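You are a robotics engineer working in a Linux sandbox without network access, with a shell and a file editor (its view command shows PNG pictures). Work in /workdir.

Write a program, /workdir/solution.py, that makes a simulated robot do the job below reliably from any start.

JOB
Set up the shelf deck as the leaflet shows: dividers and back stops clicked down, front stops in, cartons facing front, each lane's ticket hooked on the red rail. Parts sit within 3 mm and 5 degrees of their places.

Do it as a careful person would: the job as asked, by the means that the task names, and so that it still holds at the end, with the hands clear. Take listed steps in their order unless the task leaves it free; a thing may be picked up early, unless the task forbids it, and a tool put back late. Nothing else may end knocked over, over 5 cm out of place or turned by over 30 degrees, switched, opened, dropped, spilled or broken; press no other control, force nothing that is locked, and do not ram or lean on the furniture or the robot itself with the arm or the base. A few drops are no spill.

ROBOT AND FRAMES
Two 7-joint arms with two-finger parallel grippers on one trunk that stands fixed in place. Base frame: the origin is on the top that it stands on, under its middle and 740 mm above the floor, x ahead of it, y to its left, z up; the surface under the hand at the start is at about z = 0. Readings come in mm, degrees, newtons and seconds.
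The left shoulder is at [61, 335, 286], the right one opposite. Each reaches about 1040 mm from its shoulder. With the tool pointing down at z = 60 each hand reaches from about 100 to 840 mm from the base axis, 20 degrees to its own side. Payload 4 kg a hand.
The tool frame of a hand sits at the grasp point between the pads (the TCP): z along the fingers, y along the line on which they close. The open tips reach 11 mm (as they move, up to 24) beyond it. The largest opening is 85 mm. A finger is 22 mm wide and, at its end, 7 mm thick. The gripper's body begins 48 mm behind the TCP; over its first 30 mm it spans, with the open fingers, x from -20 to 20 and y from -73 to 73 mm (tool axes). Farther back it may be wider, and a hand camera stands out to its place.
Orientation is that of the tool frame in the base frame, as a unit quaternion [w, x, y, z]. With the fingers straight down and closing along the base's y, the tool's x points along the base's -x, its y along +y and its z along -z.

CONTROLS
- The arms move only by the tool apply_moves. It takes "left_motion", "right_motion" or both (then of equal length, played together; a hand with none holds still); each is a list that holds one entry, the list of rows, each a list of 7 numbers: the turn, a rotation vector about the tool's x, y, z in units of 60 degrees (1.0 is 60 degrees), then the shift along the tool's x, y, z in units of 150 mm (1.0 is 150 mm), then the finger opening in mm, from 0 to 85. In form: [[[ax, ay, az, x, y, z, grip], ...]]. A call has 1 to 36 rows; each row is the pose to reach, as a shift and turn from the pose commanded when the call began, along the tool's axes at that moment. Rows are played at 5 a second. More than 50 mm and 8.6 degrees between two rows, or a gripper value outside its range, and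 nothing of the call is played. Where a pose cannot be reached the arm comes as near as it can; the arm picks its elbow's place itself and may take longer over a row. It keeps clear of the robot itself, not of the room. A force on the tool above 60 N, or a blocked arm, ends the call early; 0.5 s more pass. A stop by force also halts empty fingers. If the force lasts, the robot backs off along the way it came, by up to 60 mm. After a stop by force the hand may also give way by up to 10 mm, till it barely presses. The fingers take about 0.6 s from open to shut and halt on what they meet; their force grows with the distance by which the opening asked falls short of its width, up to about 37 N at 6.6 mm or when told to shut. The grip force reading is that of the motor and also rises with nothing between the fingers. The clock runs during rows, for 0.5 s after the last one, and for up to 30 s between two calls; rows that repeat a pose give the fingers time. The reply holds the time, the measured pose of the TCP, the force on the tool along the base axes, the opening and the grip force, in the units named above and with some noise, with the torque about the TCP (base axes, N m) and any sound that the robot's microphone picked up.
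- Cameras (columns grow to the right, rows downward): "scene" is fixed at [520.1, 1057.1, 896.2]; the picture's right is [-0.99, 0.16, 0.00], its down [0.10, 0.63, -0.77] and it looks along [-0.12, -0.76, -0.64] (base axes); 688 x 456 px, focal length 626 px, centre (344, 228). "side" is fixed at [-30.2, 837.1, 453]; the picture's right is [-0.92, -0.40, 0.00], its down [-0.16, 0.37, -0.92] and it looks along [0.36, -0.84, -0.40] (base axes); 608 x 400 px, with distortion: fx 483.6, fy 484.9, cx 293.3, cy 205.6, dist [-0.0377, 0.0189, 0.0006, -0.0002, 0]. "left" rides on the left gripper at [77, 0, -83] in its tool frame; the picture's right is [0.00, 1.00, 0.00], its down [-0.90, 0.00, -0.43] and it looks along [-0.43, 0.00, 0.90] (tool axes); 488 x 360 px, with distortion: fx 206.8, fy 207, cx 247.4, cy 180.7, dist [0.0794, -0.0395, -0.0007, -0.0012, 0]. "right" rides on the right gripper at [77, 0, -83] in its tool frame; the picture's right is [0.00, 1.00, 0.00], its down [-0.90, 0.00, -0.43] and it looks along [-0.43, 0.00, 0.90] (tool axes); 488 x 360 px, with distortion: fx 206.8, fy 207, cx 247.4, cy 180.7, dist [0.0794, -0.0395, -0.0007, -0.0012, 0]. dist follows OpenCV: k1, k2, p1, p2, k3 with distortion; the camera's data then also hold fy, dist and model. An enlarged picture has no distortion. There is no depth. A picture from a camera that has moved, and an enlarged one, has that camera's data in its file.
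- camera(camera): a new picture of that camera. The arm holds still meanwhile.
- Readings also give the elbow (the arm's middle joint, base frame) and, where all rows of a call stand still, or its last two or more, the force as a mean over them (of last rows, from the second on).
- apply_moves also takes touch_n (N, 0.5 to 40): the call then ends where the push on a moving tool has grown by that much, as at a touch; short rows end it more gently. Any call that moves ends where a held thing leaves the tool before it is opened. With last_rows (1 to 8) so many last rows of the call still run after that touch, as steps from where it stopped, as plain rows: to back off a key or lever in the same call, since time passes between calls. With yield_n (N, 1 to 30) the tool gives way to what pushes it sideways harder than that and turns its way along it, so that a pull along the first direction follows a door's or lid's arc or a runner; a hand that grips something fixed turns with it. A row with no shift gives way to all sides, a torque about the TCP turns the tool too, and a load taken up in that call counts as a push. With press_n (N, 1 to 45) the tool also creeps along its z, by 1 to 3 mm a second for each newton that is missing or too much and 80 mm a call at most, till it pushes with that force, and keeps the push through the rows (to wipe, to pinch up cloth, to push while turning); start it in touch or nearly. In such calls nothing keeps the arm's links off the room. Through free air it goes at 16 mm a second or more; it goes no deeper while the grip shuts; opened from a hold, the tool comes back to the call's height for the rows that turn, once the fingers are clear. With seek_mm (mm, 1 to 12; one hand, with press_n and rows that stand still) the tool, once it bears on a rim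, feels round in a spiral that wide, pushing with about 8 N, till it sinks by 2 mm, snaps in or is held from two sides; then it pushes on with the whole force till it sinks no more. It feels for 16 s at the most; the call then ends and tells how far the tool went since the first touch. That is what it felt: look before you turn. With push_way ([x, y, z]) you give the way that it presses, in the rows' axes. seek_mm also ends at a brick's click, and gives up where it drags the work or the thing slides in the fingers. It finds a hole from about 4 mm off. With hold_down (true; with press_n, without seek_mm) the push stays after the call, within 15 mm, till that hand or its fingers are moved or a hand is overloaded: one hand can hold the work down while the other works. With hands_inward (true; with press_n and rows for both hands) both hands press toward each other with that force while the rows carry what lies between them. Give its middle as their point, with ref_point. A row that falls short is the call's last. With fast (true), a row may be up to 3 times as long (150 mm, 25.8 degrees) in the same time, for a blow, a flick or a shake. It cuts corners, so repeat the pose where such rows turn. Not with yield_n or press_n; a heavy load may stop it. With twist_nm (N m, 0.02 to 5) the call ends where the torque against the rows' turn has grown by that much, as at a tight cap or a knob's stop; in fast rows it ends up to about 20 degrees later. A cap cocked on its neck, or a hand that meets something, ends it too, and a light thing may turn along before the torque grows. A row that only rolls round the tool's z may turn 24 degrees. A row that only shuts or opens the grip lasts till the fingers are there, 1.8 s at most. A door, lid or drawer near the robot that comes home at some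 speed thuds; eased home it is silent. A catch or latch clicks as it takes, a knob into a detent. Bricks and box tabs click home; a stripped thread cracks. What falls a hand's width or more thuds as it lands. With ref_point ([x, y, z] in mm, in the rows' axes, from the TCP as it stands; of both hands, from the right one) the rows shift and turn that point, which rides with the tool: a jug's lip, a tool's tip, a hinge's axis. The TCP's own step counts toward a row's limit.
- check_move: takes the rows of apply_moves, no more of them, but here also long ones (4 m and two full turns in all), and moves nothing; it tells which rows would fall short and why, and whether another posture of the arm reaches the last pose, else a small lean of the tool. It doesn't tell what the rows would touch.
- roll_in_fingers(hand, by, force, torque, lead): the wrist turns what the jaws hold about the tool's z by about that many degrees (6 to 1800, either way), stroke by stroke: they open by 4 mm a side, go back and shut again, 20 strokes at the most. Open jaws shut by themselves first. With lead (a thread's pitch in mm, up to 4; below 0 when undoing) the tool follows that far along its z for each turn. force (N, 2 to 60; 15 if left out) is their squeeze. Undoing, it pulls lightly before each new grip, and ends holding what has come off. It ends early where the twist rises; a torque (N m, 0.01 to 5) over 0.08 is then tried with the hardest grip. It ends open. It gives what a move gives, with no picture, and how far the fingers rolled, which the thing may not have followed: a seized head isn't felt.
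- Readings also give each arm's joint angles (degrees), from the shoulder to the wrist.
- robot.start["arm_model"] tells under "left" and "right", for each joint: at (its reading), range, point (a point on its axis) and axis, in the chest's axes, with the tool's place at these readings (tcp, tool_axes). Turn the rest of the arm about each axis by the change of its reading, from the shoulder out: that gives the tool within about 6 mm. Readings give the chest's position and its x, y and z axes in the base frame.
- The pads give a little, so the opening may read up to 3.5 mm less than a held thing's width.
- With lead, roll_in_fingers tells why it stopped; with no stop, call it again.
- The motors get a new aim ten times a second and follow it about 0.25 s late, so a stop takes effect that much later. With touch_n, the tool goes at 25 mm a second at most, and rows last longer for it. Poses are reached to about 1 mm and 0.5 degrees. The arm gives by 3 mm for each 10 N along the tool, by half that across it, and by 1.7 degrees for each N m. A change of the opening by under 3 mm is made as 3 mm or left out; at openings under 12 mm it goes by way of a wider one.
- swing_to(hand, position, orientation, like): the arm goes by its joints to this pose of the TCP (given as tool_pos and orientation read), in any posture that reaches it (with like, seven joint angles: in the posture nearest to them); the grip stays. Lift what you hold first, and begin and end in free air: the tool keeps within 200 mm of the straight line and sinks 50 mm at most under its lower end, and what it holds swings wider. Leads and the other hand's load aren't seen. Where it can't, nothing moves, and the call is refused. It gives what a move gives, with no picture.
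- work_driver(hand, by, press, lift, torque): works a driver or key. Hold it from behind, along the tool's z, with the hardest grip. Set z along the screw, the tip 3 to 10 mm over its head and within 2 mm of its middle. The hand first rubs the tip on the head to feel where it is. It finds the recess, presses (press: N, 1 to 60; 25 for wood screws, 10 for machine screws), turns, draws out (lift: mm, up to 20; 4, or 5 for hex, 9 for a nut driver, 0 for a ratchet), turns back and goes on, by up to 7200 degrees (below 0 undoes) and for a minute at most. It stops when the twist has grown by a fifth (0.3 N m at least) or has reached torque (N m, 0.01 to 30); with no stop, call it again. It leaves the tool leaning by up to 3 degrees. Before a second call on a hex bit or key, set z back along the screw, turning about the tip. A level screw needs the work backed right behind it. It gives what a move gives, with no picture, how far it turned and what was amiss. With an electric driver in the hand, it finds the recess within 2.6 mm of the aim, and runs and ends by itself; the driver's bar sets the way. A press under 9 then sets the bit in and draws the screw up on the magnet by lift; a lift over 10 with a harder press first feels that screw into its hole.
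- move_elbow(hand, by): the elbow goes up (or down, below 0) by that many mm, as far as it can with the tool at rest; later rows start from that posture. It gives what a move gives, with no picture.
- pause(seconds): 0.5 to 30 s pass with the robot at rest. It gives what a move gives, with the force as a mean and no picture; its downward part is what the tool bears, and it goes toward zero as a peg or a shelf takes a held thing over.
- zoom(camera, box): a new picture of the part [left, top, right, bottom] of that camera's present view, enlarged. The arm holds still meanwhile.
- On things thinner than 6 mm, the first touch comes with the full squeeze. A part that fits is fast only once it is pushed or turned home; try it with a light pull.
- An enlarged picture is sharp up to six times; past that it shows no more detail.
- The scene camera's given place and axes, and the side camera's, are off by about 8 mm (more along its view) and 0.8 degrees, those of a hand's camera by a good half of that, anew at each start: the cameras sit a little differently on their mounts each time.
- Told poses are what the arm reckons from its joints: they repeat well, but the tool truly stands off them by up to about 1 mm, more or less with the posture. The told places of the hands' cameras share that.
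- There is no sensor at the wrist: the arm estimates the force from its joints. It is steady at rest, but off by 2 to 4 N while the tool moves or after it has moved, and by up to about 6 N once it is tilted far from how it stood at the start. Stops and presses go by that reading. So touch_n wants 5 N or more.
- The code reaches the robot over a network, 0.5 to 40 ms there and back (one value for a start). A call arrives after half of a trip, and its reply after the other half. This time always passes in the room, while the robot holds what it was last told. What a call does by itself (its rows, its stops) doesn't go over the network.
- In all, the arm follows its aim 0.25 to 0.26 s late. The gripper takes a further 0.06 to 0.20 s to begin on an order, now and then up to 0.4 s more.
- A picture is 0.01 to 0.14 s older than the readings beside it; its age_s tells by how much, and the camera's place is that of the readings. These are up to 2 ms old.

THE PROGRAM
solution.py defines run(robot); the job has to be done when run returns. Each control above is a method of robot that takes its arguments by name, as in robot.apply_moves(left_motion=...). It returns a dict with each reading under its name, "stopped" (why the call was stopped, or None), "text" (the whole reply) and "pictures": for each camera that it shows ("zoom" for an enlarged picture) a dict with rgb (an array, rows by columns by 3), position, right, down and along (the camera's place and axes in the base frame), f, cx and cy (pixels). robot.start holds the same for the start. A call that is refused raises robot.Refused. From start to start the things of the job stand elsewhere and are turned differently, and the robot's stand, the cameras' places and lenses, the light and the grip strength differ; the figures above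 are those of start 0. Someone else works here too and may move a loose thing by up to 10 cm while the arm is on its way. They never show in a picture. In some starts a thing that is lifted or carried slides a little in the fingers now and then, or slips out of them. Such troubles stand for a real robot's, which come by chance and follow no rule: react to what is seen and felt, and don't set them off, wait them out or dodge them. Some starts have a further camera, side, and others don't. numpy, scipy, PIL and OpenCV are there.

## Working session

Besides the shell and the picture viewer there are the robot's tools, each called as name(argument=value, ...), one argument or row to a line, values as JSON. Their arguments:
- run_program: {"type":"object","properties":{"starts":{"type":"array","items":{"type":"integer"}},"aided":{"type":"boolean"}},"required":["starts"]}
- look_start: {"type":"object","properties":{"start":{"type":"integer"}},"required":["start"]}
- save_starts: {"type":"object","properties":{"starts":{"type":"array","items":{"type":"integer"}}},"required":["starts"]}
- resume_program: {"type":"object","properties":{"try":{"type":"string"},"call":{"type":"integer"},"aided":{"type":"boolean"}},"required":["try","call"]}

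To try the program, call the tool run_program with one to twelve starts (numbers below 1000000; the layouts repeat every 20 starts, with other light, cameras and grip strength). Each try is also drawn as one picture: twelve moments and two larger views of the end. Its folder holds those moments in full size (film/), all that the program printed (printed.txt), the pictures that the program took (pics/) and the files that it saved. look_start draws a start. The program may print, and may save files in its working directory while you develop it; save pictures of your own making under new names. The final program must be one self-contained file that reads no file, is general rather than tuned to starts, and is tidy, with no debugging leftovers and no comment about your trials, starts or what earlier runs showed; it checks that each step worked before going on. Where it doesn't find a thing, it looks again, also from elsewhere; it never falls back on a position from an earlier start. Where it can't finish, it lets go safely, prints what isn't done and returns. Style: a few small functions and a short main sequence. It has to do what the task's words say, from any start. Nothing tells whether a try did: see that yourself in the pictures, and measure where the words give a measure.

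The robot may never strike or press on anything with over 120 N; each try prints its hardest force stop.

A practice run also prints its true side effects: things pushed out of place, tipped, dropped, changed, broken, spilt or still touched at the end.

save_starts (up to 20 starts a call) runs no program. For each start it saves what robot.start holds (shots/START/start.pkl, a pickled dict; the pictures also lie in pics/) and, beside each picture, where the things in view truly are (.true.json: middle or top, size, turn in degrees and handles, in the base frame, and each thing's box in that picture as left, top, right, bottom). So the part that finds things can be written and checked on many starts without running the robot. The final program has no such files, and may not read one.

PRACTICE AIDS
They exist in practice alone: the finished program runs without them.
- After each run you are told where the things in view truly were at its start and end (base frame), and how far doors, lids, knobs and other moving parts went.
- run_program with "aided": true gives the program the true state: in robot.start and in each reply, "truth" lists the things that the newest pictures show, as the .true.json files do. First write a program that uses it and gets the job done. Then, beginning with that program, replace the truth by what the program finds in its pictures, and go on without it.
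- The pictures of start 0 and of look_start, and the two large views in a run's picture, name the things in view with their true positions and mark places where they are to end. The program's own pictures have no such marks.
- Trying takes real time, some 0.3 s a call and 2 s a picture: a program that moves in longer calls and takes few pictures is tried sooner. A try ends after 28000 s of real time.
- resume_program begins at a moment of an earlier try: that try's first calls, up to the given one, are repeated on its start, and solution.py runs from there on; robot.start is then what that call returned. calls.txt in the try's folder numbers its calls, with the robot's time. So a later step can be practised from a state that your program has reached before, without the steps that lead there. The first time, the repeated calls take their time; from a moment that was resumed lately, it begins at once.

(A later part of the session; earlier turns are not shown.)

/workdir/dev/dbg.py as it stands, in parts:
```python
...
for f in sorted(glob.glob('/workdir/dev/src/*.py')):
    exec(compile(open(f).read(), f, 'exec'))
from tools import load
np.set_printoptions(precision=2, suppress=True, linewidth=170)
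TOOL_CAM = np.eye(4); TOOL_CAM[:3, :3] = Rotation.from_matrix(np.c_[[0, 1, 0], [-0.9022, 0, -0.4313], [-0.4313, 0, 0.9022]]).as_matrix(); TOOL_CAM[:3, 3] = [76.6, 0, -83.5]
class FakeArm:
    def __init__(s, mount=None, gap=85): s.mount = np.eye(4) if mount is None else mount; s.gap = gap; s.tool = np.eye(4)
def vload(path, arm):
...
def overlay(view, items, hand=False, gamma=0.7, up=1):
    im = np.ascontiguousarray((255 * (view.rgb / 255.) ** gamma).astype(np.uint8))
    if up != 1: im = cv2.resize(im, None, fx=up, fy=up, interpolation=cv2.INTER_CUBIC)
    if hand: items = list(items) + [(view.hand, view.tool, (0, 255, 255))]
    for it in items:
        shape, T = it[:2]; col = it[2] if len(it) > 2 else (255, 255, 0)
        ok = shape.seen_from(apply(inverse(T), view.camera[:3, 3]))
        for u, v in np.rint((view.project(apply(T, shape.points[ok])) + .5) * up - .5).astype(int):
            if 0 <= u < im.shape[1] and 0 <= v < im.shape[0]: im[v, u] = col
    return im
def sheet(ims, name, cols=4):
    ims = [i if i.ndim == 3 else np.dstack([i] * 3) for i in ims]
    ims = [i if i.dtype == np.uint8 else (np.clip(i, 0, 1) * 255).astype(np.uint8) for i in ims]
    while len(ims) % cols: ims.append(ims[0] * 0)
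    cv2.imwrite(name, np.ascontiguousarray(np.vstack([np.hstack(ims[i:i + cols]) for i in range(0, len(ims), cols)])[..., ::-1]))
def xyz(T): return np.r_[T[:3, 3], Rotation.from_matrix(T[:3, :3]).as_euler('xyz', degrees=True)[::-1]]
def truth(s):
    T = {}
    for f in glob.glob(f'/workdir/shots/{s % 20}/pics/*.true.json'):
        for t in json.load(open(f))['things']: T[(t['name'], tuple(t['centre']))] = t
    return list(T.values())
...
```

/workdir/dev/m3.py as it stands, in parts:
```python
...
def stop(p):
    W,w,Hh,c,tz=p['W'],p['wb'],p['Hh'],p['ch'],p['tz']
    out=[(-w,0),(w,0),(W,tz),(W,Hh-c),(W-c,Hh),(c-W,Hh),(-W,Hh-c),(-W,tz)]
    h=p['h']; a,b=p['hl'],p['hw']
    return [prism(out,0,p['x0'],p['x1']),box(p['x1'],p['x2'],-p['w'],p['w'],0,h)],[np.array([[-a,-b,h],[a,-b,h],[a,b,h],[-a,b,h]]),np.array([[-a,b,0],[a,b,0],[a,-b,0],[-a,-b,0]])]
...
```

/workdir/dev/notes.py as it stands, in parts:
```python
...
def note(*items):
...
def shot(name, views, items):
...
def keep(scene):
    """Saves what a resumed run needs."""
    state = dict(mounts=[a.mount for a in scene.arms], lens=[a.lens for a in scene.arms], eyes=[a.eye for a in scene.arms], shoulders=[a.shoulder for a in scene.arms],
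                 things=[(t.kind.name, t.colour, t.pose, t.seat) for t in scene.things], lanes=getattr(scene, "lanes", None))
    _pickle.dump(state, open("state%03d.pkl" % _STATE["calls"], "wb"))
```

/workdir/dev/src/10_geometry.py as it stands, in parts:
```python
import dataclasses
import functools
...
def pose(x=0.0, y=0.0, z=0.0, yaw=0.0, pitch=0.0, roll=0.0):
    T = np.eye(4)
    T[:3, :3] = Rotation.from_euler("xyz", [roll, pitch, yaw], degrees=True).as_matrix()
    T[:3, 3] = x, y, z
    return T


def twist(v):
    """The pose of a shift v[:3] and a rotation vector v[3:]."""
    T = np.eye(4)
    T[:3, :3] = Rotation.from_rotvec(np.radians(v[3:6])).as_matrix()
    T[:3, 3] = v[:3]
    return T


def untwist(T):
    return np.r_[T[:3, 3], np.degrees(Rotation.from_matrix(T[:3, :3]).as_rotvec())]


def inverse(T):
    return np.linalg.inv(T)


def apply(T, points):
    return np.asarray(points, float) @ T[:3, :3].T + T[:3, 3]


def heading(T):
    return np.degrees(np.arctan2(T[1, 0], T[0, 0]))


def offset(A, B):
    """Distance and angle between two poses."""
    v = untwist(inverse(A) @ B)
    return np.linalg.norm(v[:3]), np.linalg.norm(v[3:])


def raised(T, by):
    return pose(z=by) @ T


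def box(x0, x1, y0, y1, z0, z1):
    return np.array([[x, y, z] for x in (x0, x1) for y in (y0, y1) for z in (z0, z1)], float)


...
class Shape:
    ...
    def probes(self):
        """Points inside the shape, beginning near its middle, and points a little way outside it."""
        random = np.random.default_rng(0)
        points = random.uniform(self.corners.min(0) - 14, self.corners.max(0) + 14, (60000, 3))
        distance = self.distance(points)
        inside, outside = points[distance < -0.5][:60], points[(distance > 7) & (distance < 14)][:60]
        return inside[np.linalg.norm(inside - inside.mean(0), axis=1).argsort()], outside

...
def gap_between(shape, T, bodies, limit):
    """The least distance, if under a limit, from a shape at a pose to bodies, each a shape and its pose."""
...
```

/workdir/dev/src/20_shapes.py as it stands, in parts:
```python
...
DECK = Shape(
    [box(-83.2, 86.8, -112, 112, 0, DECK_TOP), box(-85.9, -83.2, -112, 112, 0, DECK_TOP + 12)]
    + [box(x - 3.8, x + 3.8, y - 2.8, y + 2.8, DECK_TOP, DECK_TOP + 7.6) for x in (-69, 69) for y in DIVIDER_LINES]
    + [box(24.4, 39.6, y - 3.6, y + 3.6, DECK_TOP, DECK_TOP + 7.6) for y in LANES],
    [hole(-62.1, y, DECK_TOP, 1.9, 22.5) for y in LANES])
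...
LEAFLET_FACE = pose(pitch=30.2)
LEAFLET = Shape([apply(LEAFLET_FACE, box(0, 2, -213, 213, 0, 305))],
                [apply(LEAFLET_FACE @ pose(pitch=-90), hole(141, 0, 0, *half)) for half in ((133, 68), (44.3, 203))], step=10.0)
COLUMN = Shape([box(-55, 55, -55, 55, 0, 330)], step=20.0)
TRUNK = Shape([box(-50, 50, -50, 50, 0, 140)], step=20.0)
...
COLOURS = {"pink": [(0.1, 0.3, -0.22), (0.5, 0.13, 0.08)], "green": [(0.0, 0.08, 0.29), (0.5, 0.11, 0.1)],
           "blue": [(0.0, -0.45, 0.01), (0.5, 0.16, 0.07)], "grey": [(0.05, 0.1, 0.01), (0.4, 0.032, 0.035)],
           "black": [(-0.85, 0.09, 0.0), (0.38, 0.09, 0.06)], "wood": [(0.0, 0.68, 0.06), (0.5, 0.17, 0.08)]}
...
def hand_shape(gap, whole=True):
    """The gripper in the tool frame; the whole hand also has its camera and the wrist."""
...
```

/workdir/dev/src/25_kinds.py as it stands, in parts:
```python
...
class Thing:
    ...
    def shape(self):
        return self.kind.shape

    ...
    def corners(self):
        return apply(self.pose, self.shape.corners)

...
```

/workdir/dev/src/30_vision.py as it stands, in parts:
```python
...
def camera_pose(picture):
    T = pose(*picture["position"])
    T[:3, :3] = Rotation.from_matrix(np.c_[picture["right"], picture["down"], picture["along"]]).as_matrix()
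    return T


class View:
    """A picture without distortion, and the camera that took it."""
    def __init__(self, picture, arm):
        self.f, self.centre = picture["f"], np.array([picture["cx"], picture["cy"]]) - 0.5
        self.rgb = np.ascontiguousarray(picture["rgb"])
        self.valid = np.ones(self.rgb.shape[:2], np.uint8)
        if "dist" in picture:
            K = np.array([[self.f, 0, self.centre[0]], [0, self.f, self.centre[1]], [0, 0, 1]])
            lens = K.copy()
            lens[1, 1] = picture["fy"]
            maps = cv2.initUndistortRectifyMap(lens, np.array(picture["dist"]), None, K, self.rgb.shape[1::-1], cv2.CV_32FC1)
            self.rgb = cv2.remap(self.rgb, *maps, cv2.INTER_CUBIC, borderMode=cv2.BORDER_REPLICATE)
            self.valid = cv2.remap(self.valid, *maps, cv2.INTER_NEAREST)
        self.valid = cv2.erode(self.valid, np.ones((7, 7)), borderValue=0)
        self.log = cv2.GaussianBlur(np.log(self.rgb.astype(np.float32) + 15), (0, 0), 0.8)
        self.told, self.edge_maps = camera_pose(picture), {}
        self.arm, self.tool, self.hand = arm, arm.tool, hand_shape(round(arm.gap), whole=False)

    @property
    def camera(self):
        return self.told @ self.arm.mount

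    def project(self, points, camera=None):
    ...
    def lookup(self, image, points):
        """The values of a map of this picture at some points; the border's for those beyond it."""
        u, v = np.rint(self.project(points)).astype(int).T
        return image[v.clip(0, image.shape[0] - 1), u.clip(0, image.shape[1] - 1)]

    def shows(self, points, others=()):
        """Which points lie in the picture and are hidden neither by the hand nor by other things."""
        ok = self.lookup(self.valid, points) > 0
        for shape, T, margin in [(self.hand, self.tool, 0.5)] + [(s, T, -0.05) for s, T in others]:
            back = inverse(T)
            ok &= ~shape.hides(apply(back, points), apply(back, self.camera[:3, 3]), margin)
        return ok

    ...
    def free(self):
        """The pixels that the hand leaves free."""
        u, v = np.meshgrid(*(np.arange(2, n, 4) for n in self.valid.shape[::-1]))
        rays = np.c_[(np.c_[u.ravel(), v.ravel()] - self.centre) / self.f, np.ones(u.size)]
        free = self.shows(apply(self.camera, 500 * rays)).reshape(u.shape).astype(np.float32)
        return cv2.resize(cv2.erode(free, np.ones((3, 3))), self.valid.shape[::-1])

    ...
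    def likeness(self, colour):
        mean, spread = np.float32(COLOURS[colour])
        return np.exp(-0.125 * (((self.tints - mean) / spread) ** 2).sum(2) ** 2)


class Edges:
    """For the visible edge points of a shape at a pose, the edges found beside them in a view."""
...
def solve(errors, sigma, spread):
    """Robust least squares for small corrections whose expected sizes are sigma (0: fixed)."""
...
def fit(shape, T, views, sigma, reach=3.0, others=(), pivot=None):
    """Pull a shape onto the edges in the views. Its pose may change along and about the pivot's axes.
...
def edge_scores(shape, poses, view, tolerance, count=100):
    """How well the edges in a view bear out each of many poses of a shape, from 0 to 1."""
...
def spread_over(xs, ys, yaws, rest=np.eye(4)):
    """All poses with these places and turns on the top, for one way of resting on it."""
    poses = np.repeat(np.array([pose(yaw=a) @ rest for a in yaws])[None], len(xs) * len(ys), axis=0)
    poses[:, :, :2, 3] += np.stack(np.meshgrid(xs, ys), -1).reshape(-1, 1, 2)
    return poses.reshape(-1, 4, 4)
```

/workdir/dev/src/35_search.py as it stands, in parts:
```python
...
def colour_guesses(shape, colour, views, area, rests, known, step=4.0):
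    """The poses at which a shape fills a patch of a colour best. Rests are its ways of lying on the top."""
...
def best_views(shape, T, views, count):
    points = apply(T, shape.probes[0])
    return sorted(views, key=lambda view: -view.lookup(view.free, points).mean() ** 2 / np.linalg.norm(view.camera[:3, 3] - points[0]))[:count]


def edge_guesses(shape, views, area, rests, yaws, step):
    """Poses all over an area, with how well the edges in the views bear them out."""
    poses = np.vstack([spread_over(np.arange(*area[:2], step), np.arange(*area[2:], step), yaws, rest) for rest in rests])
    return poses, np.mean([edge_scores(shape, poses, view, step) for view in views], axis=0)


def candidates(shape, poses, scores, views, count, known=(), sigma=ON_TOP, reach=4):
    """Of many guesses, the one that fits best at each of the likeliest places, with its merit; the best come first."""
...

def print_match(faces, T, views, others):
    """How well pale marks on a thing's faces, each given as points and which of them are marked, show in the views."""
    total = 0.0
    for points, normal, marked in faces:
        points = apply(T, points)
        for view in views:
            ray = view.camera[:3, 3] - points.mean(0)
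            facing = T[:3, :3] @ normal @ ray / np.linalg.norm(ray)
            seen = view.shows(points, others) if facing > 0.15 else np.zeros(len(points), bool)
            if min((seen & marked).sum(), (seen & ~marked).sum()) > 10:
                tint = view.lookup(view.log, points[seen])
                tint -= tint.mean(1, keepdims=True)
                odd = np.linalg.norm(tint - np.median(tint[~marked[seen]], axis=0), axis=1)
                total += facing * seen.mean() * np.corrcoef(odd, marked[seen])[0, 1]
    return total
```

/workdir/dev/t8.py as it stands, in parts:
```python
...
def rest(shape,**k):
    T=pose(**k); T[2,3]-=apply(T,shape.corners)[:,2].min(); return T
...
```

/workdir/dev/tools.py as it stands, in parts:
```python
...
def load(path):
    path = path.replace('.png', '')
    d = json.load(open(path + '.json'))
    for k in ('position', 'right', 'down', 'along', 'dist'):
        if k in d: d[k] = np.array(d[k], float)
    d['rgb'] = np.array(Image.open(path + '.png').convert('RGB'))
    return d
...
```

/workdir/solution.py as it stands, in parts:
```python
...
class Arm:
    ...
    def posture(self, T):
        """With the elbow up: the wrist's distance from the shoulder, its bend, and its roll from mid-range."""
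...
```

View /workdir/view/a.png

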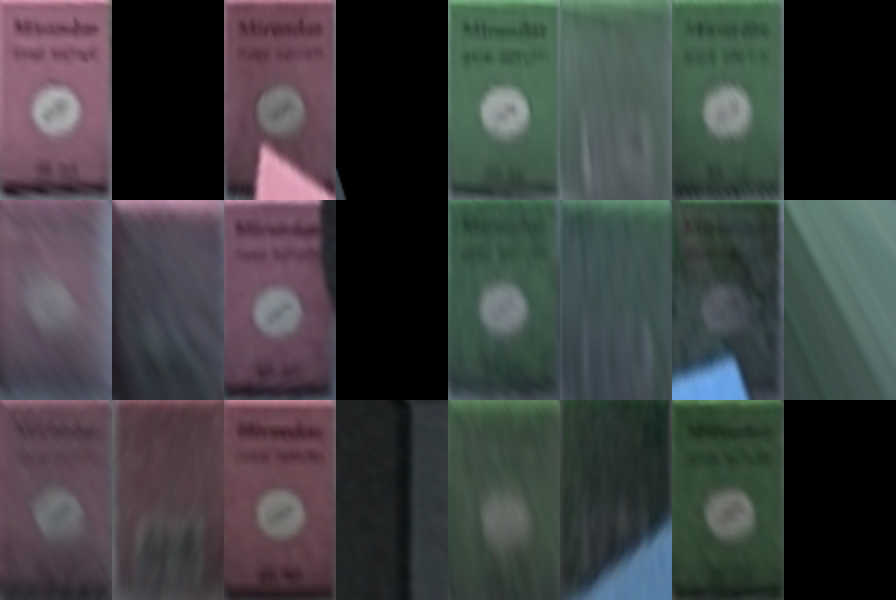

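```bash
cd /workdir
python3 - <<'E'
p='/workdir/dev/src/30_vision.py'; s=open(p).read()
s=s.replace('''        self.told, self.edge_maps = camera_pose(picture), {}
        self.arm, self.tool, self.hand = arm, arm.tool, hand_shape(round(arm.gap), whole=False)

    @property
    def camera(self):
        return self.told @ self.arm.mount
''','''        self.arm, self.told, self.shift, self.edge_maps = arm, camera_pose(picture), np.eye(4), {}
        self.hands = [(hand_shape(round(a.gap), whole=a is not arm), a.tool) for a in (arm, arm.other)]

    @property
    def camera(self):
        return self.shift @ self.told @ self.arm.mount
''')
s=s.replace('''hidden neither by the hand nor by other things''','''hidden neither by the hands nor by other things''')
s=s.replace('''[(self.hand, self.tool, 0.5)] + [(s, T, -0.05) for s, T in others]''','''[(*hand, 0.5) for hand in self.hands] + [(*other, -0.05) for other in others]''')
s=s.replace("that the hand leaves free","that the hands leave free")
open(p,'w').write(s)

p='/workdir/dev/src/35_search.py'; s=open(p).read()
a=s.index("def print_match")
s=s[:a]+'''def print_match(faces, T, views, others):
    """How well the pale marks on a thing's faces show in the views: below 0 where they should and don't."""
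    total = 0.0
    for (points, normal, marked), view in itertools.product(faces, views):
        points = apply(T, points)
        ray = view.camera[:3, 3] - points.mean(0)
        facing = T[:3, :3] @ normal @ ray / np.linalg.norm(ray)
        seen = view.shows(points, others) if facing > 0.2 else np.zeros(len(points), bool)
        if min((seen & marked).sum(), (seen & ~marked).sum()) > 30:
            tint = view.lookup(view.log, points[seen])
            pale = tint.min(1) - 0.6 * tint.max(1)
            total += facing * seen.mean() * (np.nan_to_num(np.corrcoef(pale, marked[seen])[0, 1]) - 0.3)
    return total
'''
open(p,'w').write(s)

p='/workdir/dev/dbg.py'; s=open(p).read()
s=s.replace("    exec(compile(open(f).read(), f, 'exec'))\n","    exec(compile(open(f).read(), f, 'exec'))\ndef note(*a): pass\ndef shot(*a): pass\ndef keep(*a): pass\n")
s=s.replace("s.gap = gap; s.tool = np.eye(4)","s.gap = gap; s.tool = np.eye(4); s.other = NS(gap=85, tool=pose(-2000, 0, -2000))")
s=s.replace("from tools import load","from tools import load\nfrom types import SimpleNamespace as NS")
s=s.replace("[(view.hand, view.tool, (0, 255, 255))]","[(*view.hands[0], (0, 255, 255))]")
open(p,'w').write(s)
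E
cat > dev/src/40_arm.py <<'E'
# ---------------------------------------------------------------- arms

DOWN = pose(pitch=180)
UPPER_ARM, FOREARM, WRIST = 421.0, 314.0, 310.0
ELBOW_UP = [0, 0, 0, 105, 0, 75, 0]


class Failed(Exception):
    """A step did not work."""


def lean_and_turn(T):
    """A tool's lean from straight down, as a rotation vector, and its turn about its own axis."""
    axis = np.array([T[1, 2], -T[0, 2], 0])
    lean = np.degrees(np.arctan2(np.linalg.norm(axis), -T[2, 2])) * axis / (np.linalg.norm(axis) + 1e-12)
    return lean, heading(twist(np.r_[0, 0, 0, -lean]) @ T @ DOWN)


class Arm:
    def __init__(self, robot, name):
        self.robot, self.name, self.side = robot, name, 1 if name == "left" else -1
        self.other = self.load = self.grasp = None
        self.read(robot.start)
        self.shoulder = np.add(robot.start["chest position"], robot.start["arm_model"][name]["point"][1])
        self.rest = pose(340, 400 * self.side, 330, 180) @ DOWN
        self.grip, self.mount, self.lens = 85.0, np.eye(4), robot.start["pictures"][name]
        self.eye = inverse(self.tool) @ camera_pose(self.lens)

    def read(self, reply):
        self.tool = pose(*reply[self.name + "_tool_pos"])
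        self.tool[:3, :3] = Rotation.from_quat(np.roll(reply[self.name + "_orientation"], -1)).as_matrix()
        self.gap, self.squeeze = reply[self.name + "_finger_gap"], reply[self.name + "_gripper_force"]
        self.joints, self.elbow, self.force = reply[self.name + "_joint angles"], reply[self.name + "_elbow"], reply[self.name + "_ft_force"]  #DEV
        if self.load:
            self.load.pose = self.tool @ inverse(self.grasp.pose)
        return reply

    def bodies(self, T=None):
        """The hand, and what it holds, with the tool at a pose."""
        T = self.tool if T is None else T
        hand = [(hand_shape(round(max(self.gap, self.grip))), T)]
        return hand + [(self.load.shape, T @ inverse(self.grasp.pose))] if self.load else hand

    def strain(self, T):
        """How awkward a pose is for this arm with its elbow up; endless where it is out of reach."""
        reach = T[:3, 3] - WRIST * T[:3, 2] - self.shoulder
        distance = np.linalg.norm(reach)
        bend, roll = self.wrist(T)
        if not (255 < distance < 715 and 12 < bend < 112 and abs(roll) < 165):
            return np.inf
        excess = [abs(roll) - 80, bend - 90, 30 - bend, 300 - distance, distance - 620, -self.side * T[1, 3] - 50]
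        return (np.maximum(excess, 0) ** 2 / np.array([40, 15, 12, 30, 60, 150]) ** 2).sum()

    def wrist(self, T):
        """The wrist's bend, and its roll from the middle of its range, with the elbow up."""
        reach = T[:3, 3] - WRIST * T[:3, 2] - self.shoulder
        distance = np.linalg.norm(reach)
        out = reach / distance
        up = np.array([0, 0, 1]) - out * out[2]
        cosine = min(max((distance ** 2 + FOREARM ** 2 - UPPER_ARM ** 2) / (2 * distance * FOREARM), -1), 1)
        x, y, z = (cosine * out - np.sqrt(1 - cosine ** 2) * up / np.linalg.norm(up)) @ T[:3, :3]
        return np.degrees([np.arctan2(np.hypot(x, y), z), np.arctan2(y, x)])

    def line(self, A, B, step=40.0):
        """Poses from A to B. The tool turns the way round that keeps the wrist off its stop."""
        (lean0, turn0), (lean1, turn1) = lean_and_turn(A), lean_and_turn(B)
        options = []
        for turn in (turn1 - turn0) % 360 - np.array([0, 360]):
            shift, angle = B[:3, 3] - A[:3, 3], abs(turn) + np.linalg.norm(lean1 - lean0)
            count = int(max(np.linalg.norm(shift) / step, angle / 7.5)) + 1
            poses = [twist(np.r_[A[:3, 3] + t * shift, lean0 + t * (lean1 - lean0)]) @ pose(yaw=turn0 + t * turn) @ DOWN
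                     for t in np.arange(count + 1) / count]
            if abs(turn) < 20:
                return poses[1:]
            rolls = np.unwrap([self.wrist(T)[1] for T in poses], period=360)
            options.append((abs(rolls[-1]) > 180, abs(turn), poses[1:]))
        return min(options, key=lambda option: option[:2])[2]

    def motion(self, poses):
        scale = np.array([150, 150, 150, 60, 60, 60])
        rows = [[*np.roll(untwist(inverse(self.tool) @ T) / scale, 3).tolist(), float(self.grip)] for T in poses]
        return {self.name + "_motion": [rows]}

    def can_follow(self, poses):
        some = poses[::-len(poses) // 30][::-1]
        return self.name + " hand would fall short" not in self.robot.check_move(**self.motion(some))

    def holds(self):
        return self.squeeze > 3 and self.gap > 1.5

    def play(self, poses, **options):
        """Move through poses, in as many calls as they need. Returns the last reply."""
        for k in range(0, len(poses), 35):
            rows = poses[k:k + 35]
            reply = self.read(self.robot.apply_moves(**self.motion(rows + rows[-1:]), **options))
            if self.load and not self.holds():
                raise Failed(f"the {self.load.kind.name} slipped out of the {self.name} hand")
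            if options and reply["stopped"]:
                break
            if reply["stopped"] or offset(self.tool, rows[-1])[0] > 25:
                raise Failed(f"the {self.name} arm was held up")
        return reply

    def move(self, target, step=40.0, **options):
        return self.play(self.line(self.tool, target, step), **options)

    def fingers(self, opening):
        self.grip = opening
        self.play([self.tool] * 2)

    def press(self, force, **options):
        """Push straight down with a force, and tell whether something clicked."""
        reply = self.play([self.tool] * 2, press_n=force, push_way=(-self.tool[2, :3]).tolist(), **options)
        return any(sound in str(reply.get("heard")) for sound in ("snap", "click"))

    def swing_to_rest(self):
        """Go to the pose of rest by the joints, which brings the elbow up."""
        if self.tool[2, 3] < self.rest[2, 3] - 20:
            self.move(raised(self.tool, self.rest[2, 3] - self.tool[2, 3]))
        turn = np.roll(Rotation.from_matrix(self.rest[:3, :3]).as_quat(), 1)
        self.read(self.robot.swing_to(hand=self.name, position=self.rest[:3, 3].tolist(), orientation=turn.tolist(), like=ELBOW_UP))

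    def viewpoint(self, point, azimuth, tilt, distance):
        """The tool's pose for a look at a point, tilted from straight down toward an azimuth."""
        return pose(*point, yaw=azimuth) @ pose(pitch=-tilt) @ pose(yaw=90, roll=180) @ pose(z=-distance) @ inverse(self.eye)

    def look(self, points=None, margin=0.0):
        """A whole picture, or one enlarged to some points with a margin in mm."""
        if points is None:
            return View(self.robot.camera(camera=self.name)["pictures"][self.name], self)
        lens, size = self.lens, np.array(self.lens["rgb"].shape[1::-1])
        q = apply(inverse(self.tool @ self.eye @ self.mount), points)
        q[:, 2] = np.maximum(q[:, 2], np.maximum(np.hypot(q[:, 0], q[:, 1]) / 1.5, 20))
        K = np.array([[lens["f"], 0, lens["cx"]], [0, lens.get("fy", lens["f"]), lens["cy"]], [0, 0, 1]])
        uv = cv2.projectPoints(q, np.zeros(3), np.zeros(3), K, np.array(lens.get("dist", [0.0] * 5)))[0].reshape(-1, 2)
        low, high = uv.min(0).clip(0, size), uv.max(0).clip(0, size)
        half = size / 2 * np.clip(((high - low + 2 * margin * lens["f"] / q[:, 2].mean()) / size).max(), 1 / 6, 1)
        middle = np.clip((low + high) / 2, half, size - half)
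        reply = self.robot.zoom(camera=self.name, box=[int(v) for v in (*(middle - half), *(middle + half))])
        return View(reply["pictures"]["zoom"], self)
E
cat > dev/src/45_scene.py <<'E'
# ---------------------------------------------------------------- getting about

class Scene:
    """The two arms and what is known of the things round them."""

    def __init__(self, robot):
        self.robot, self.things, self.deck = robot, [], None
        self.left, self.right = self.arms = Arm(robot, "left"), Arm(robot, "right")
        self.left.other, self.right.other = self.right, self.left
        self.posts = [(COLUMN, pose(*arm.shoulder[:2])) for arm in self.arms] + [(TRUNK, np.eye(4))]

    def add(self, kind, T, colour=None):
        self.things.append(Thing(kind, colour, T))
        return self.things[-1]

    def bodies(self, *but):
        return [(thing.shape, thing.pose) for thing in self.things if thing not in but]

    def overhead(self, bodies, T, margin=20.0):
        """A tool pose raised so far that the bodies which go with it pass over all the parts."""
        held = [arm.load for arm in self.arms]
        tops = [t.corners[:, 2].max() for t in self.things if t.kind is not LEAFLETS and t not in held]
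        lowest = min(apply(U, shape.corners)[:, 2].min() for shape, U in bodies)
        return raised(T, max(0.0, max(tops + [100.0]) + margin - lowest))

    def room(self, arm, T, limit):
        """How far, up to a limit, a hand and its load stay from the leaflet, the robot's posts and the other hand."""
        tall = [(t.shape, t.pose) for t in self.things if t.kind is LEAFLETS] + self.posts + arm.other.bodies()
        return min(gap_between(shape, U, tall, limit) for shape, U in arm.bodies(T))


def routes(scene, arm, target):
    """Ways up, across and down to a pose: the plain one first, then higher ones and ones that bow outward."""
    level = max(scene.overhead(arm.bodies(pose(z=-T[2, 3]) @ T), np.eye(4))[2, 3]
                for T in [arm.tool] + arm.line(arm.tool, target, 100))
    for extra, bow in ((0, 0), (60, 0), (30, 100), (130, 0), (30, -100)):
        A, B = (raised(T, max(0, level + extra - T[2, 3])) for T in (arm.tool, target))
        across = arm.line(A, B)
        if bow:
            via = pose(x=bow) @ across[len(across) // 2]
            across = arm.line(A, via) + arm.line(via, B)
        limit = min(scene.room(arm, A, 25), scene.room(arm, B, 25)) - 5
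        if limit > 0 and all(scene.room(arm, T, limit) >= limit for T in across):
            up = arm.line(arm.tool, A, 30) + [A] if A[2, 3] > arm.tool[2, 3] + 1 else []
            down = [B] + arm.line(B, target, 30) if B[2, 3] > target[2, 3] + 1 else []
            yield up + across + down


def go(scene, arm, target):
    """Take the first route that the arm can follow, and tell whether there was one."""
    for route in itertools.islice(routes(scene, arm, target), 3):
        if arm.can_follow(route):
            arm.play(route)
            note("  go", arm.name, target[:3, 3], len(route), offset(arm.tool, target), arm.wrist(arm.tool), arm.joints, arm.elbow[2])  #DEV
            return True
    return False


def park(scene, arm):
    if offset(arm.tool, arm.rest)[0] > 10:
        go(scene, arm, arm.rest)
    arm.swing_to_rest()
    note("  parked", arm.name, arm.joints)  #DEV


def travel(scene, arm, target):
    """Go to a pose. Where that fails, get the other arm out of the way, and then this one into its plain posture."""
    for hindrance in (arm.other, arm):
        if go(scene, arm, target):
            return
        park(scene, hindrance)
    if not go(scene, arm, target):
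        raise Failed(f"the {arm.name} arm finds no way")
E
cat > dev/src/50_survey.py <<'E'
# ---------------------------------------------------------------- finding the things

# Places of the tool (x, y, z, turn) for looking round, in the deck's frame, and whether the deck is in full view.
LOOKOUTS = {"left": [(-20, 50, 300, 0, True), (60, -30, 220, 90, True), (20, 130, 280, 180, True), (-20, 0, 220, 270, True),
                     (10, 330, 280, 250, False), (30, 290, 280, 100, False)],
            "right": [(70, -340, 300, 110, False), (60, -30, 220, 90, True), (20, -130, 280, 180, True), (-70, -240, 300, -160, False),
                      (150, -220, 300, -90, False), (-20, 0, 220, -90, True), (0, -130, 280, -10, True), (100, -300, 300, -40, False)]}
UPRIGHT = [np.eye(4)]
HALF_TURN = pose(yaw=180)
LANE_COLOURS = ("pink", "green", "blue")


def surroundings(point, radius):
    return point[0] - radius, point[0] + radius, point[1] - radius, point[1] + radius


def find_deck(scene, arm):
    for x, y in ((330, 120), (400, -80), (450, 300), (520, 100)):
        travel(scene, arm, pose(x, y, 300) @ DOWN)
        views = [arm.look()]
        guesses = edge_guesses(DECK, views, surroundings((x, y), 180), UPRIGHT, range(-24, 25, 4), 8)
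        for merit, T in candidates(DECK, *guesses, views, 2, sigma=(10, 10, 10, 1, 1, 5), reach=8):
            note("deck", merit, T)  #DEV
            if merit > 0.4:
                return scene.add(DECKS, pose(*T[:2, 3], yaw=heading(T)))
    raise Failed("the deck is not in sight")


def calibrate(arm, views, deck):
    """Work out how a hand's camera sits on its mount from views all round the deck. Returns the deck's pose."""
    def errors(x, edges):
        return [e.errors(deck @ twist(x[6:]), e.view.told @ twist(x[:6])) for e in edges]

    x = np.zeros(12)
    for radius, step in ((20, 4), (8, 2), (0, 2)):
        edges, T = [], deck @ twist(x[6:])
        for view in views:
            near = np.arange(-radius, radius + 1, step)
            poses = spread_over(T[0, 3] + near, T[1, 3] + near, [heading(T)])
            best = poses[edge_scores(DECK, poses, view, step).argmax()]
            edges.append(Edges(DECK, fit(DECK, best, [view], (10, 10, 10, 1, 1, 1), 1.5 * step)[0], view, 0.7))
        for spread in (10, 2, 0.3):
            x = x + solve(lambda d: np.concatenate(errors(x + d, edges)), (6, 6, 6, 0.6, 0.6, 0.6, 20, 20, 0.3, 0.05, 0.05, 3), spread)
        arm.mount = twist(x[:6])
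    misses = [np.median(np.abs(e)) if len(e) else np.inf for e in errors(x, edges)]
    note("mount", arm.name, x[:6], deck @ twist(x[6:]), misses)  #DEV
    if sum(miss < 0.4 for miss in misses) < 3:
        raise Failed(f"the views of the {arm.name} camera do not agree")
    return deck @ twist(x[6:])


def look_round(scene, arm):
    """Whole views of the work from many sides, taken with a camera that is calibrated on the way."""
    views, close = [], []
    for x, y, z, turn, sees_deck in LOOKOUTS[arm.name]:
        if go(scene, arm, scene.deck.pose @ pose(x, y, z, turn) @ DOWN):
            views.append(arm.look())
            if sees_deck:
                close.append(arm.look(scene.deck.corners, 25))
    scene.deck.pose = calibrate(arm, close, scene.deck.pose)
    return views


def look_about(scene, point, radius, turn=0):
    """Whole views of a place from several sides, by the arms that get there."""
    views = []
    for arm in sorted(scene.arms, key=lambda arm: -arm.side * point[1]):
        spots = [arm.viewpoint([*point[:2], 30], azimuth + turn, 25, 240 + radius) for azimuth in range(0, 360, 60)]
        for T in sorted((T for T in spots if arm.strain(T) < 8), key=lambda T: arm.wrist(T)[1]):
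            if len(views) < 5 and not arm.load:
                with contextlib.suppress(Failed):
                    travel(scene, arm, T)
                    views.append(arm.look())
    return views


def spot(scene, kind, colour, count, views, area, rests):
    """Up to so many things of a kind that are not known yet, with how well the views bear them out."""
    known, found = scene.bodies(), []
    if kind is LEAFLETS:
        guesses = edge_guesses(LEAFLET, best_views(LEAFLET, pose(np.mean(area[:2]), np.mean(area[2:])), views, 3), area, rests, range(-25, 26, 3), 10)
        options = candidates(LEAFLET, *guesses, views, 3, known, (10, 10, 0, 0, 0, 3), 10)
    else:
        options = candidates(kind.shape, *colour_guesses(kind.shape, colour, views, area, rests, known), views, 2 * count + 3, known)
    for merit, T in options:
        inside = apply(T, kind.shape.probes[0])
        apart = all((shape.distance(apply(inverse(U), inside)) < 3).mean() < 0.25 for shape, U in known)
        note("   option", kind.name, colour, merit, T, apart) if apart else None  #DEV
        if apart and merit > 0.3 and len(found) < count:
            found.append(T)
            known.append((kind.shape, T))
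    return found


def find(scene, kind, colour, count, views, area, rests):
    """Add so many things of a kind to the scene. Where the views don't show them, look again from elsewhere."""
    found = []
    for attempt in range(3):
        found += [scene.add(kind, T, colour) for T in spot(scene, kind, colour, count - len(found), views, area, rests)]
        if len(found) == count:
            return found
        x0, x1, y0, y1 = area
        for y in np.linspace(y0, y1, 2 * round((y1 - y0) / 400) + 1)[1::2] if attempt < 2 else ():
            views += look_about(scene, ((x0 + x1) / 2, y), 80 - 50 * attempt, 30 * attempt)
    raise Failed(f"a {kind.name} is not in sight")


def face_front(scene, thing, views):
    """Turn a thing's frame round where its print shows that it faces the other way. Tells whether it did."""
    turned = thing.pose @ HALF_TURN
    same, other = (print_match(thing.kind.prints, T, views, scene.bodies(thing)) for T in (thing.pose, turned))
    note("   print", thing.kind.name, thing.colour, thing.pose, same, other)  #DEV
    if other > same:
        thing.pose = turned
    return other > same


def lane_order(view, leaflet, others):
    """The colours of the lanes from left to right in the leaflet's pictures of the cartons, or None if unclear."""
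    y, z = (a.ravel() for a in np.meshgrid(np.arange(-50, 50), np.arange(105, 163)))
    orders = set()
    for panel in (0, -135):
        points = apply(leaflet @ LEAFLET_FACE, np.c_[0 * y, y + panel, z])
        seen = view.shows(points, others)
        if seen.mean() > 0.8:
            tints = view.lookup(view.tints, points[seen])[:, 1:]
            tints -= np.median(tints, axis=0)
            masks = {c: (np.abs(tints - COLOURS[c][0][1:]) < 1.8 * np.array(COLOURS[c][1][1:])).all(1) for c in LANE_COLOURS}
            note("   panel", panel, [(c, m.sum(), np.median(y[seen][m])) for c, m in masks.items()])  #DEV
            if min(mask.sum() for mask in masks.values()) > 40:
                orders.add(tuple(sorted(masks, key=lambda c: -np.median(y[seen][masks[c]]))))
    return orders.pop() if len(orders) == 1 else None


def read_leaflet(scene, leaflet):
    panels = apply(leaflet.pose @ LEAFLET_FACE, box(0, 0, -190, 55, 100, 170))
    for arm, turn in itertools.product(scene.arms, (10, -10, 25)):
        with contextlib.suppress(Failed):
            travel(scene, arm, arm.viewpoint(panels.mean(0), heading(leaflet.pose) + turn, 45, 380))
            order = lane_order(arm.look(panels, 40), leaflet.pose, scene.bodies(leaflet))
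            if order:
                return order
    raise Failed("the leaflet cannot be read")


def take_stock(scene, views):
    """Find the leaflet, the racks and all the parts."""
    x, y = scene.deck.pose[:2, 3]
    table = x - 300, x + 340, y - 480, y + 480
    find(scene, LEAFLETS, None, 1, views, (x + 120, x + 330, y - 250, y + 250), UPRIGHT)
    for colour in LANE_COLOURS:
        find(scene, CARTONS, colour, 2, views, table, UPRIGHT)
    find(scene, DIVIDERS, "grey", 4, views, table, UPRIGHT)
    find(scene, BACK_STOPS, "black", 3, views, table, UPRIGHT + [pose(z=20, pitch=-90)])
    rack, = find(scene, SLOT_RACKS, "wood", 1, views, table, UPRIGHT)
    for along in (-78, 0, 78):
        scene.add(FRONT_STOPS, rack.pose @ pose(0, along, 5))
    rack, = find(scene, HOOK_RACKS, "wood", 1, views, table, UPRIGHT)
    for colour in LANE_COLOURS:
        find(scene, TICKETS, colour, 1, views, surroundings(rack.middle, 130), [pose(z=20)])
    for thing in scene.things:
        if thing.kind.prints:
            face_front(scene, thing, views)


def survey(scene):
    """Find everything, and return the colours of the lanes from left to right."""
    for arm in sorted(scene.arms, key=lambda arm: -abs(arm.tool[1, 3])):
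        arm.swing_to_rest()
    scene.deck = find_deck(scene, scene.left)
    views = look_round(scene, scene.left)
    park(scene, scene.left)
    views += look_round(scene, scene.right)
    park(scene, scene.right)
    take_stock(scene, views)
    return read_leaflet(scene, scene.things[1])
E
sed -i 's/^import dataclasses/import contextlib\nimport dataclasses/' dev/src/10_geometry.py
cat > dev/t12.py <<'E'
"""offline take_stock on the survey runs"""
import sys; sys.path.insert(0,'dev')
import dbg
from data import *
verbose='-v' in sys.argv
def nt(*a):
    if verbose or a[0] in('mount','   panel'): print(*[xyz(v).round(1) if isinstance(v,np.ndarray) and v.shape==(4,4) else (round(float(v),2) if isinstance(v,(float,np.floating)) else v) for v in a])
dbg.note=nt
def nolook(*a,**k): print('LOOK AGAIN'); return []
dbg.look_about=nolook
ims=[]
for s in [int(a) for a in sys.argv[1:] if a!='-v']:
    D,w,z=survey(s); t=time.time()
    for n in ('left','right'):
        arm=w[n][0].arm; arm.mount=np.eye(4); arm.name=n
        deck=calibrate(arm,z[n][:4],pose(D[0][0,3]+6,D[0][1,3]-5,0,.5))
    print('calib',round(time.time()-t,1)); t=time.time()
    sc=Scene.__new__(Scene); sc.things=[]; sc.deck=sc.add(DECKS,deck)
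    V=w['left'][:6]+w['right']
    try: take_stock(sc,V)
    except Failed as e: print('FAILED',e)
    tr=truth(s); txt=''
    for th in sc.things:
        c=[t_ for t_ in tr if th.kind.name in t_['name']]
        if c:
            b=min(c,key=lambda t_:np.linalg.norm(th.middle[:2]-t_['centre'][:2])); per=180 if th.kind.two_sided else 360
            txt+=' %s%.1f/%.0f'%(th.kind.name[:2],np.linalg.norm(th.middle[:2]-b['centre'][:2]),(heading(th.pose)-b['yaw']-90+per/2)%per-per/2 if th.kind is not DIVIDERS else (heading(th.pose)-b['yaw']+45)%90-45)
    print(s,txt,round(time.time()-t,1),lane_order(z['left'][-1],sc.things[1].pose,sc.bodies(sc.things[1])))
    ims+=[overlay(v,sc.bodies()) for v in (w['left'][0],w['left'][4],w['right'][3],w['right'][4])]
sheet(ims,'view/a.png')
E
python3 dev/t12.py -v 2
```

```text
mount left [ 1.28  1.42 13.37  0.16  0.02 -0.52] [353.1  70.5   0.    0.1  -0.    0.1] [np.float64(0.15445809790002907), np.float64(0.16592925593505942), np.float64(0.15677944348347517), np.float64(0.20897532047710823)]
mount right [-0.79 -6.24 -3.49  0.55 -0.21  0.42] [353.   70.8  -0.   -0.1   0.1   0.2] [np.float64(0.20736736521371169), np.float64(0.22174137960530915), np.float64(0.1738775082951127), np.float64(0.17176719091748288)]
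calib 2.0
   option leaflet None 0.49 [563.7 184.6   0.    2.2   0.    0. ] True
   option carton pink 0.79 [ 379.2 -342.2    0.  -170.2    0.     0. ] True
   option carton pink 0.68 [ 598.1 -151.5    0.   -28.1    0.     0. ] True
   option carton pink 0.3 [ 376.3 -390.     0.    -8.5    0.     0. ] True
   option carton green 0.65 [ 585.3 -256.1    0.     8.5    0.     0. ] True
   option carton green 0.64 [ 402.8 -122.2    0.   -12.5    0.     0. ] True
   option carton blue 0.76 [ 500.8 -211.     0.  -155.9    0.     0. ] True
   option carton blue 0.73 [515.8 -63.6  -0.   -5.6   0.    0. ] True
   option divider grey 0.65 [305.6 435.7   0.  171.4   0.    0. ] True
   option divider grey 0.63 [ 222.4  251.1    0.  -171.8    0.     0. ] True
   option divider grey 0.59 [280.8 352.4   0.   10.    0.    0. ] True
   option divider grey 0.55 [283.7 302.6   0.    1.2   0.    0. ] True
   option back stop black 0.72 [406.7 310.4   0.   -7.4   0.    0. ] True
   option back stop black 0.7 [493.  321.5   0.  -25.9   0.    0. ] True
   option back stop black 0.63 [349.9 240.3   0.  -13.4   0.    0. ] True
   option rack of the front stops wood 0.73 [ 301.9 -215.6    0.  -172.1    0.     0. ] True
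   option rack of the tickets wood 0.53 [ 174.5 -135.     0.   168.6    0.     0. ] True
   option ticket pink 0.35 [ 179.4 -105.9   20.    -8.5    0.     0. ] True
   option ticket pink 0.35 [ 173.1 -151.1   20.   172.9    0.     0. ] True
   option ticket green 0.41 [ 156.3 -224.5   20.   164.4    0.     0. ] True
   option ticket green 0.14 [ 144.7 -216.9   20.   155.4    0.     0. ] True
   option ticket blue 0.26 [ 198.9  -73.9   20.  -150.3    0.     0. ] True
   option ticket blue 0.13 [176.9 -50.4  20.  137.3   0.    0. ] True
LOOK AGAIN
   option ticket blue 0.26 [ 198.9  -73.9   20.  -150.3    0.     0. ] True
   option ticket blue 0.13 [176.9 -50.4  20.  137.3   0.    0. ] True
LOOK AGAIN
   option ticket blue 0.26 [ 198.9  -73.9   20.  -150.3    0.     0. ] True
   option ticket blue 0.13 [176.9 -50.4  20.  137.3   0.    0. ] True
FAILED a ticket is not in sight
   panel 0 [('pink', np.int64(621), np.float64(16.0)), ('green', np.int64(263), np.float64(2.0)), ('blue', np.int64(368), np.float64(-12.5))]
   panel -135 [('pink', np.int64(738), np.float64(20.0)), ('green', np.int64(346), np.float64(7.0)), ('blue', np.int64(512), np.float64(-11.0))]
2  ca1.1/180 ca0.5/1 ca1.2/0 ca0.8/1 ca1.0/-180 ca0.5/-1 di0.8/0 di1.2/0 di0.4/-0 di0.7/0 fr1.1/-0 fr1.4/-0 fr1.2/-0 ti30.5/2 ti11.8/175 22.1 ('pink', 'green', 'blue')
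```

```bash
cd /workdir; python3 - <<'E'
import sys; sys.path.insert(0,'/workdir/dev')
from data import *
for s in range(20):
    tr=truth(s)
    print(s,[(t['centre'][:2],t['yaw']) for t in tr if 'ticket' in t['name']])
E
```

```text
0 [([199.0, -210.0], -103.0), ([181.0, -286.0], -103.0), ([217.0, -134.0], -103.0)]
1 [([131.0, -68.0], -89.0), ([133.0, -146.0], -89.0), ([129.0, 10.0], -89.0)]
2 [([175.0, -136.0], -101.0), ([159.0, -213.0], -101.0), ([190.0, -60.0], -101.0)]
3 [([105.0, -125.0], -84.0), ([113.0, -202.0], -84.0), ([96.0, -47.0], -84.0)]
4 [([197.0, -196.0], -104.0), ([178.0, -271.0], -104.0), ([216.0, -120.0], -104.0)]
5 [([178.0, -130.0], -70.0), ([205.0, -203.0], -70.0), ([151.0, -57.0], -70.0)]
6 [([148.0, -75.0], -61.0), ([186.0, -143.0], -61.0), ([111.0, -6.0], -61.0)]
7 [([127.0, 12.0], -86.0), ([133.0, -65.0], -86.0), ([121.0, 90.0], -86.0)]
8 [([226.0, -189.0], -84.0), ([234.0, -266.0], -84.0), ([217.0, -111.0], -84.0)]
9 [([194.0, -143.0], -70.0), ([220.0, -216.0], -70.0), ([167.0, -70.0], -70.0)]
10 [([187.0, -224.0], -71.0), ([212.0, -298.0], -71.0), ([162.0, -150.0], -71.0)]
11 [([182.0, -170.0], -94.0), ([176.0, -248.0], -94.0), ([188.0, -92.0], -94.0)]
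12 [([181.0, -189.0], -113.0), ([150.0, -261.0], -113.0), ([212.0, -118.0], -113.0)]
13 [([215.0, -216.0], -94.0), ([208.0, -293.0], -94.0), ([221.0, -138.0], -94.0)]
14 [([113.0, -95.0], -86.0), ([118.0, -173.0], -86.0), ([107.0, -18.0], -86.0)]
15 [([141.0, 13.0], -121.0), ([100.0, -54.0], -121.0), ([181.0, 80.0], -121.0)]
16 [([188.0, -197.0], -66.0), ([220.0, -268.0], -66.0), ([157.0, -125.0], -66.0)]
17 [([153.0, -145.0], -119.0), ([116.0, -214.0], -119.0), ([190.0, -77.0], -119.0)]
18 [([116.0, -54.0], -84.0), ([124.0, -131.0], -84.0), ([107.0, 24.0], -84.0)]
19 [([225.0, -230.0], -92.0), ([222.0, -308.0], -92.0), ([228.0, -152.0], -92.0)]
```

View /workdir/view/a.png

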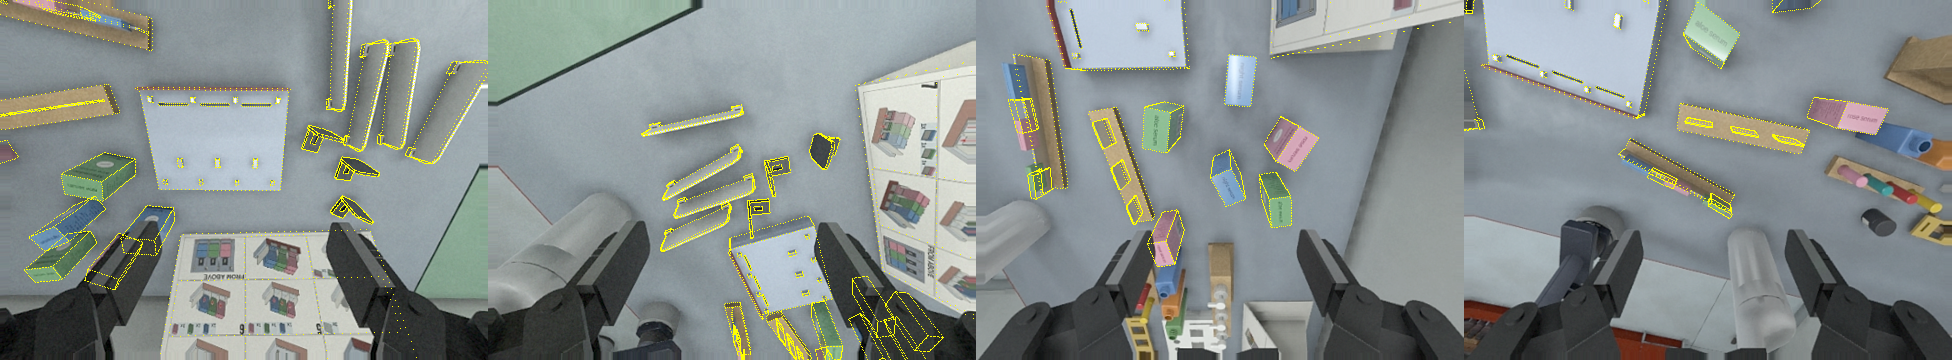

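```bash
cd /workdir; python3 - <<'E'
import sys; sys.path.insert(0,'/workdir/dev')
from data import *
ims=[]
for s in (2,0,5,8):
    D,w,z=survey(s)
    for v in (w['right'][3],w['right'][4]):
        ims+= [v.rgb, np.dstack([v.likeness(c) for c in LANE_COLOURS])]
sheet(ims,'view/a.png')
E
```

```text
(no output)
```

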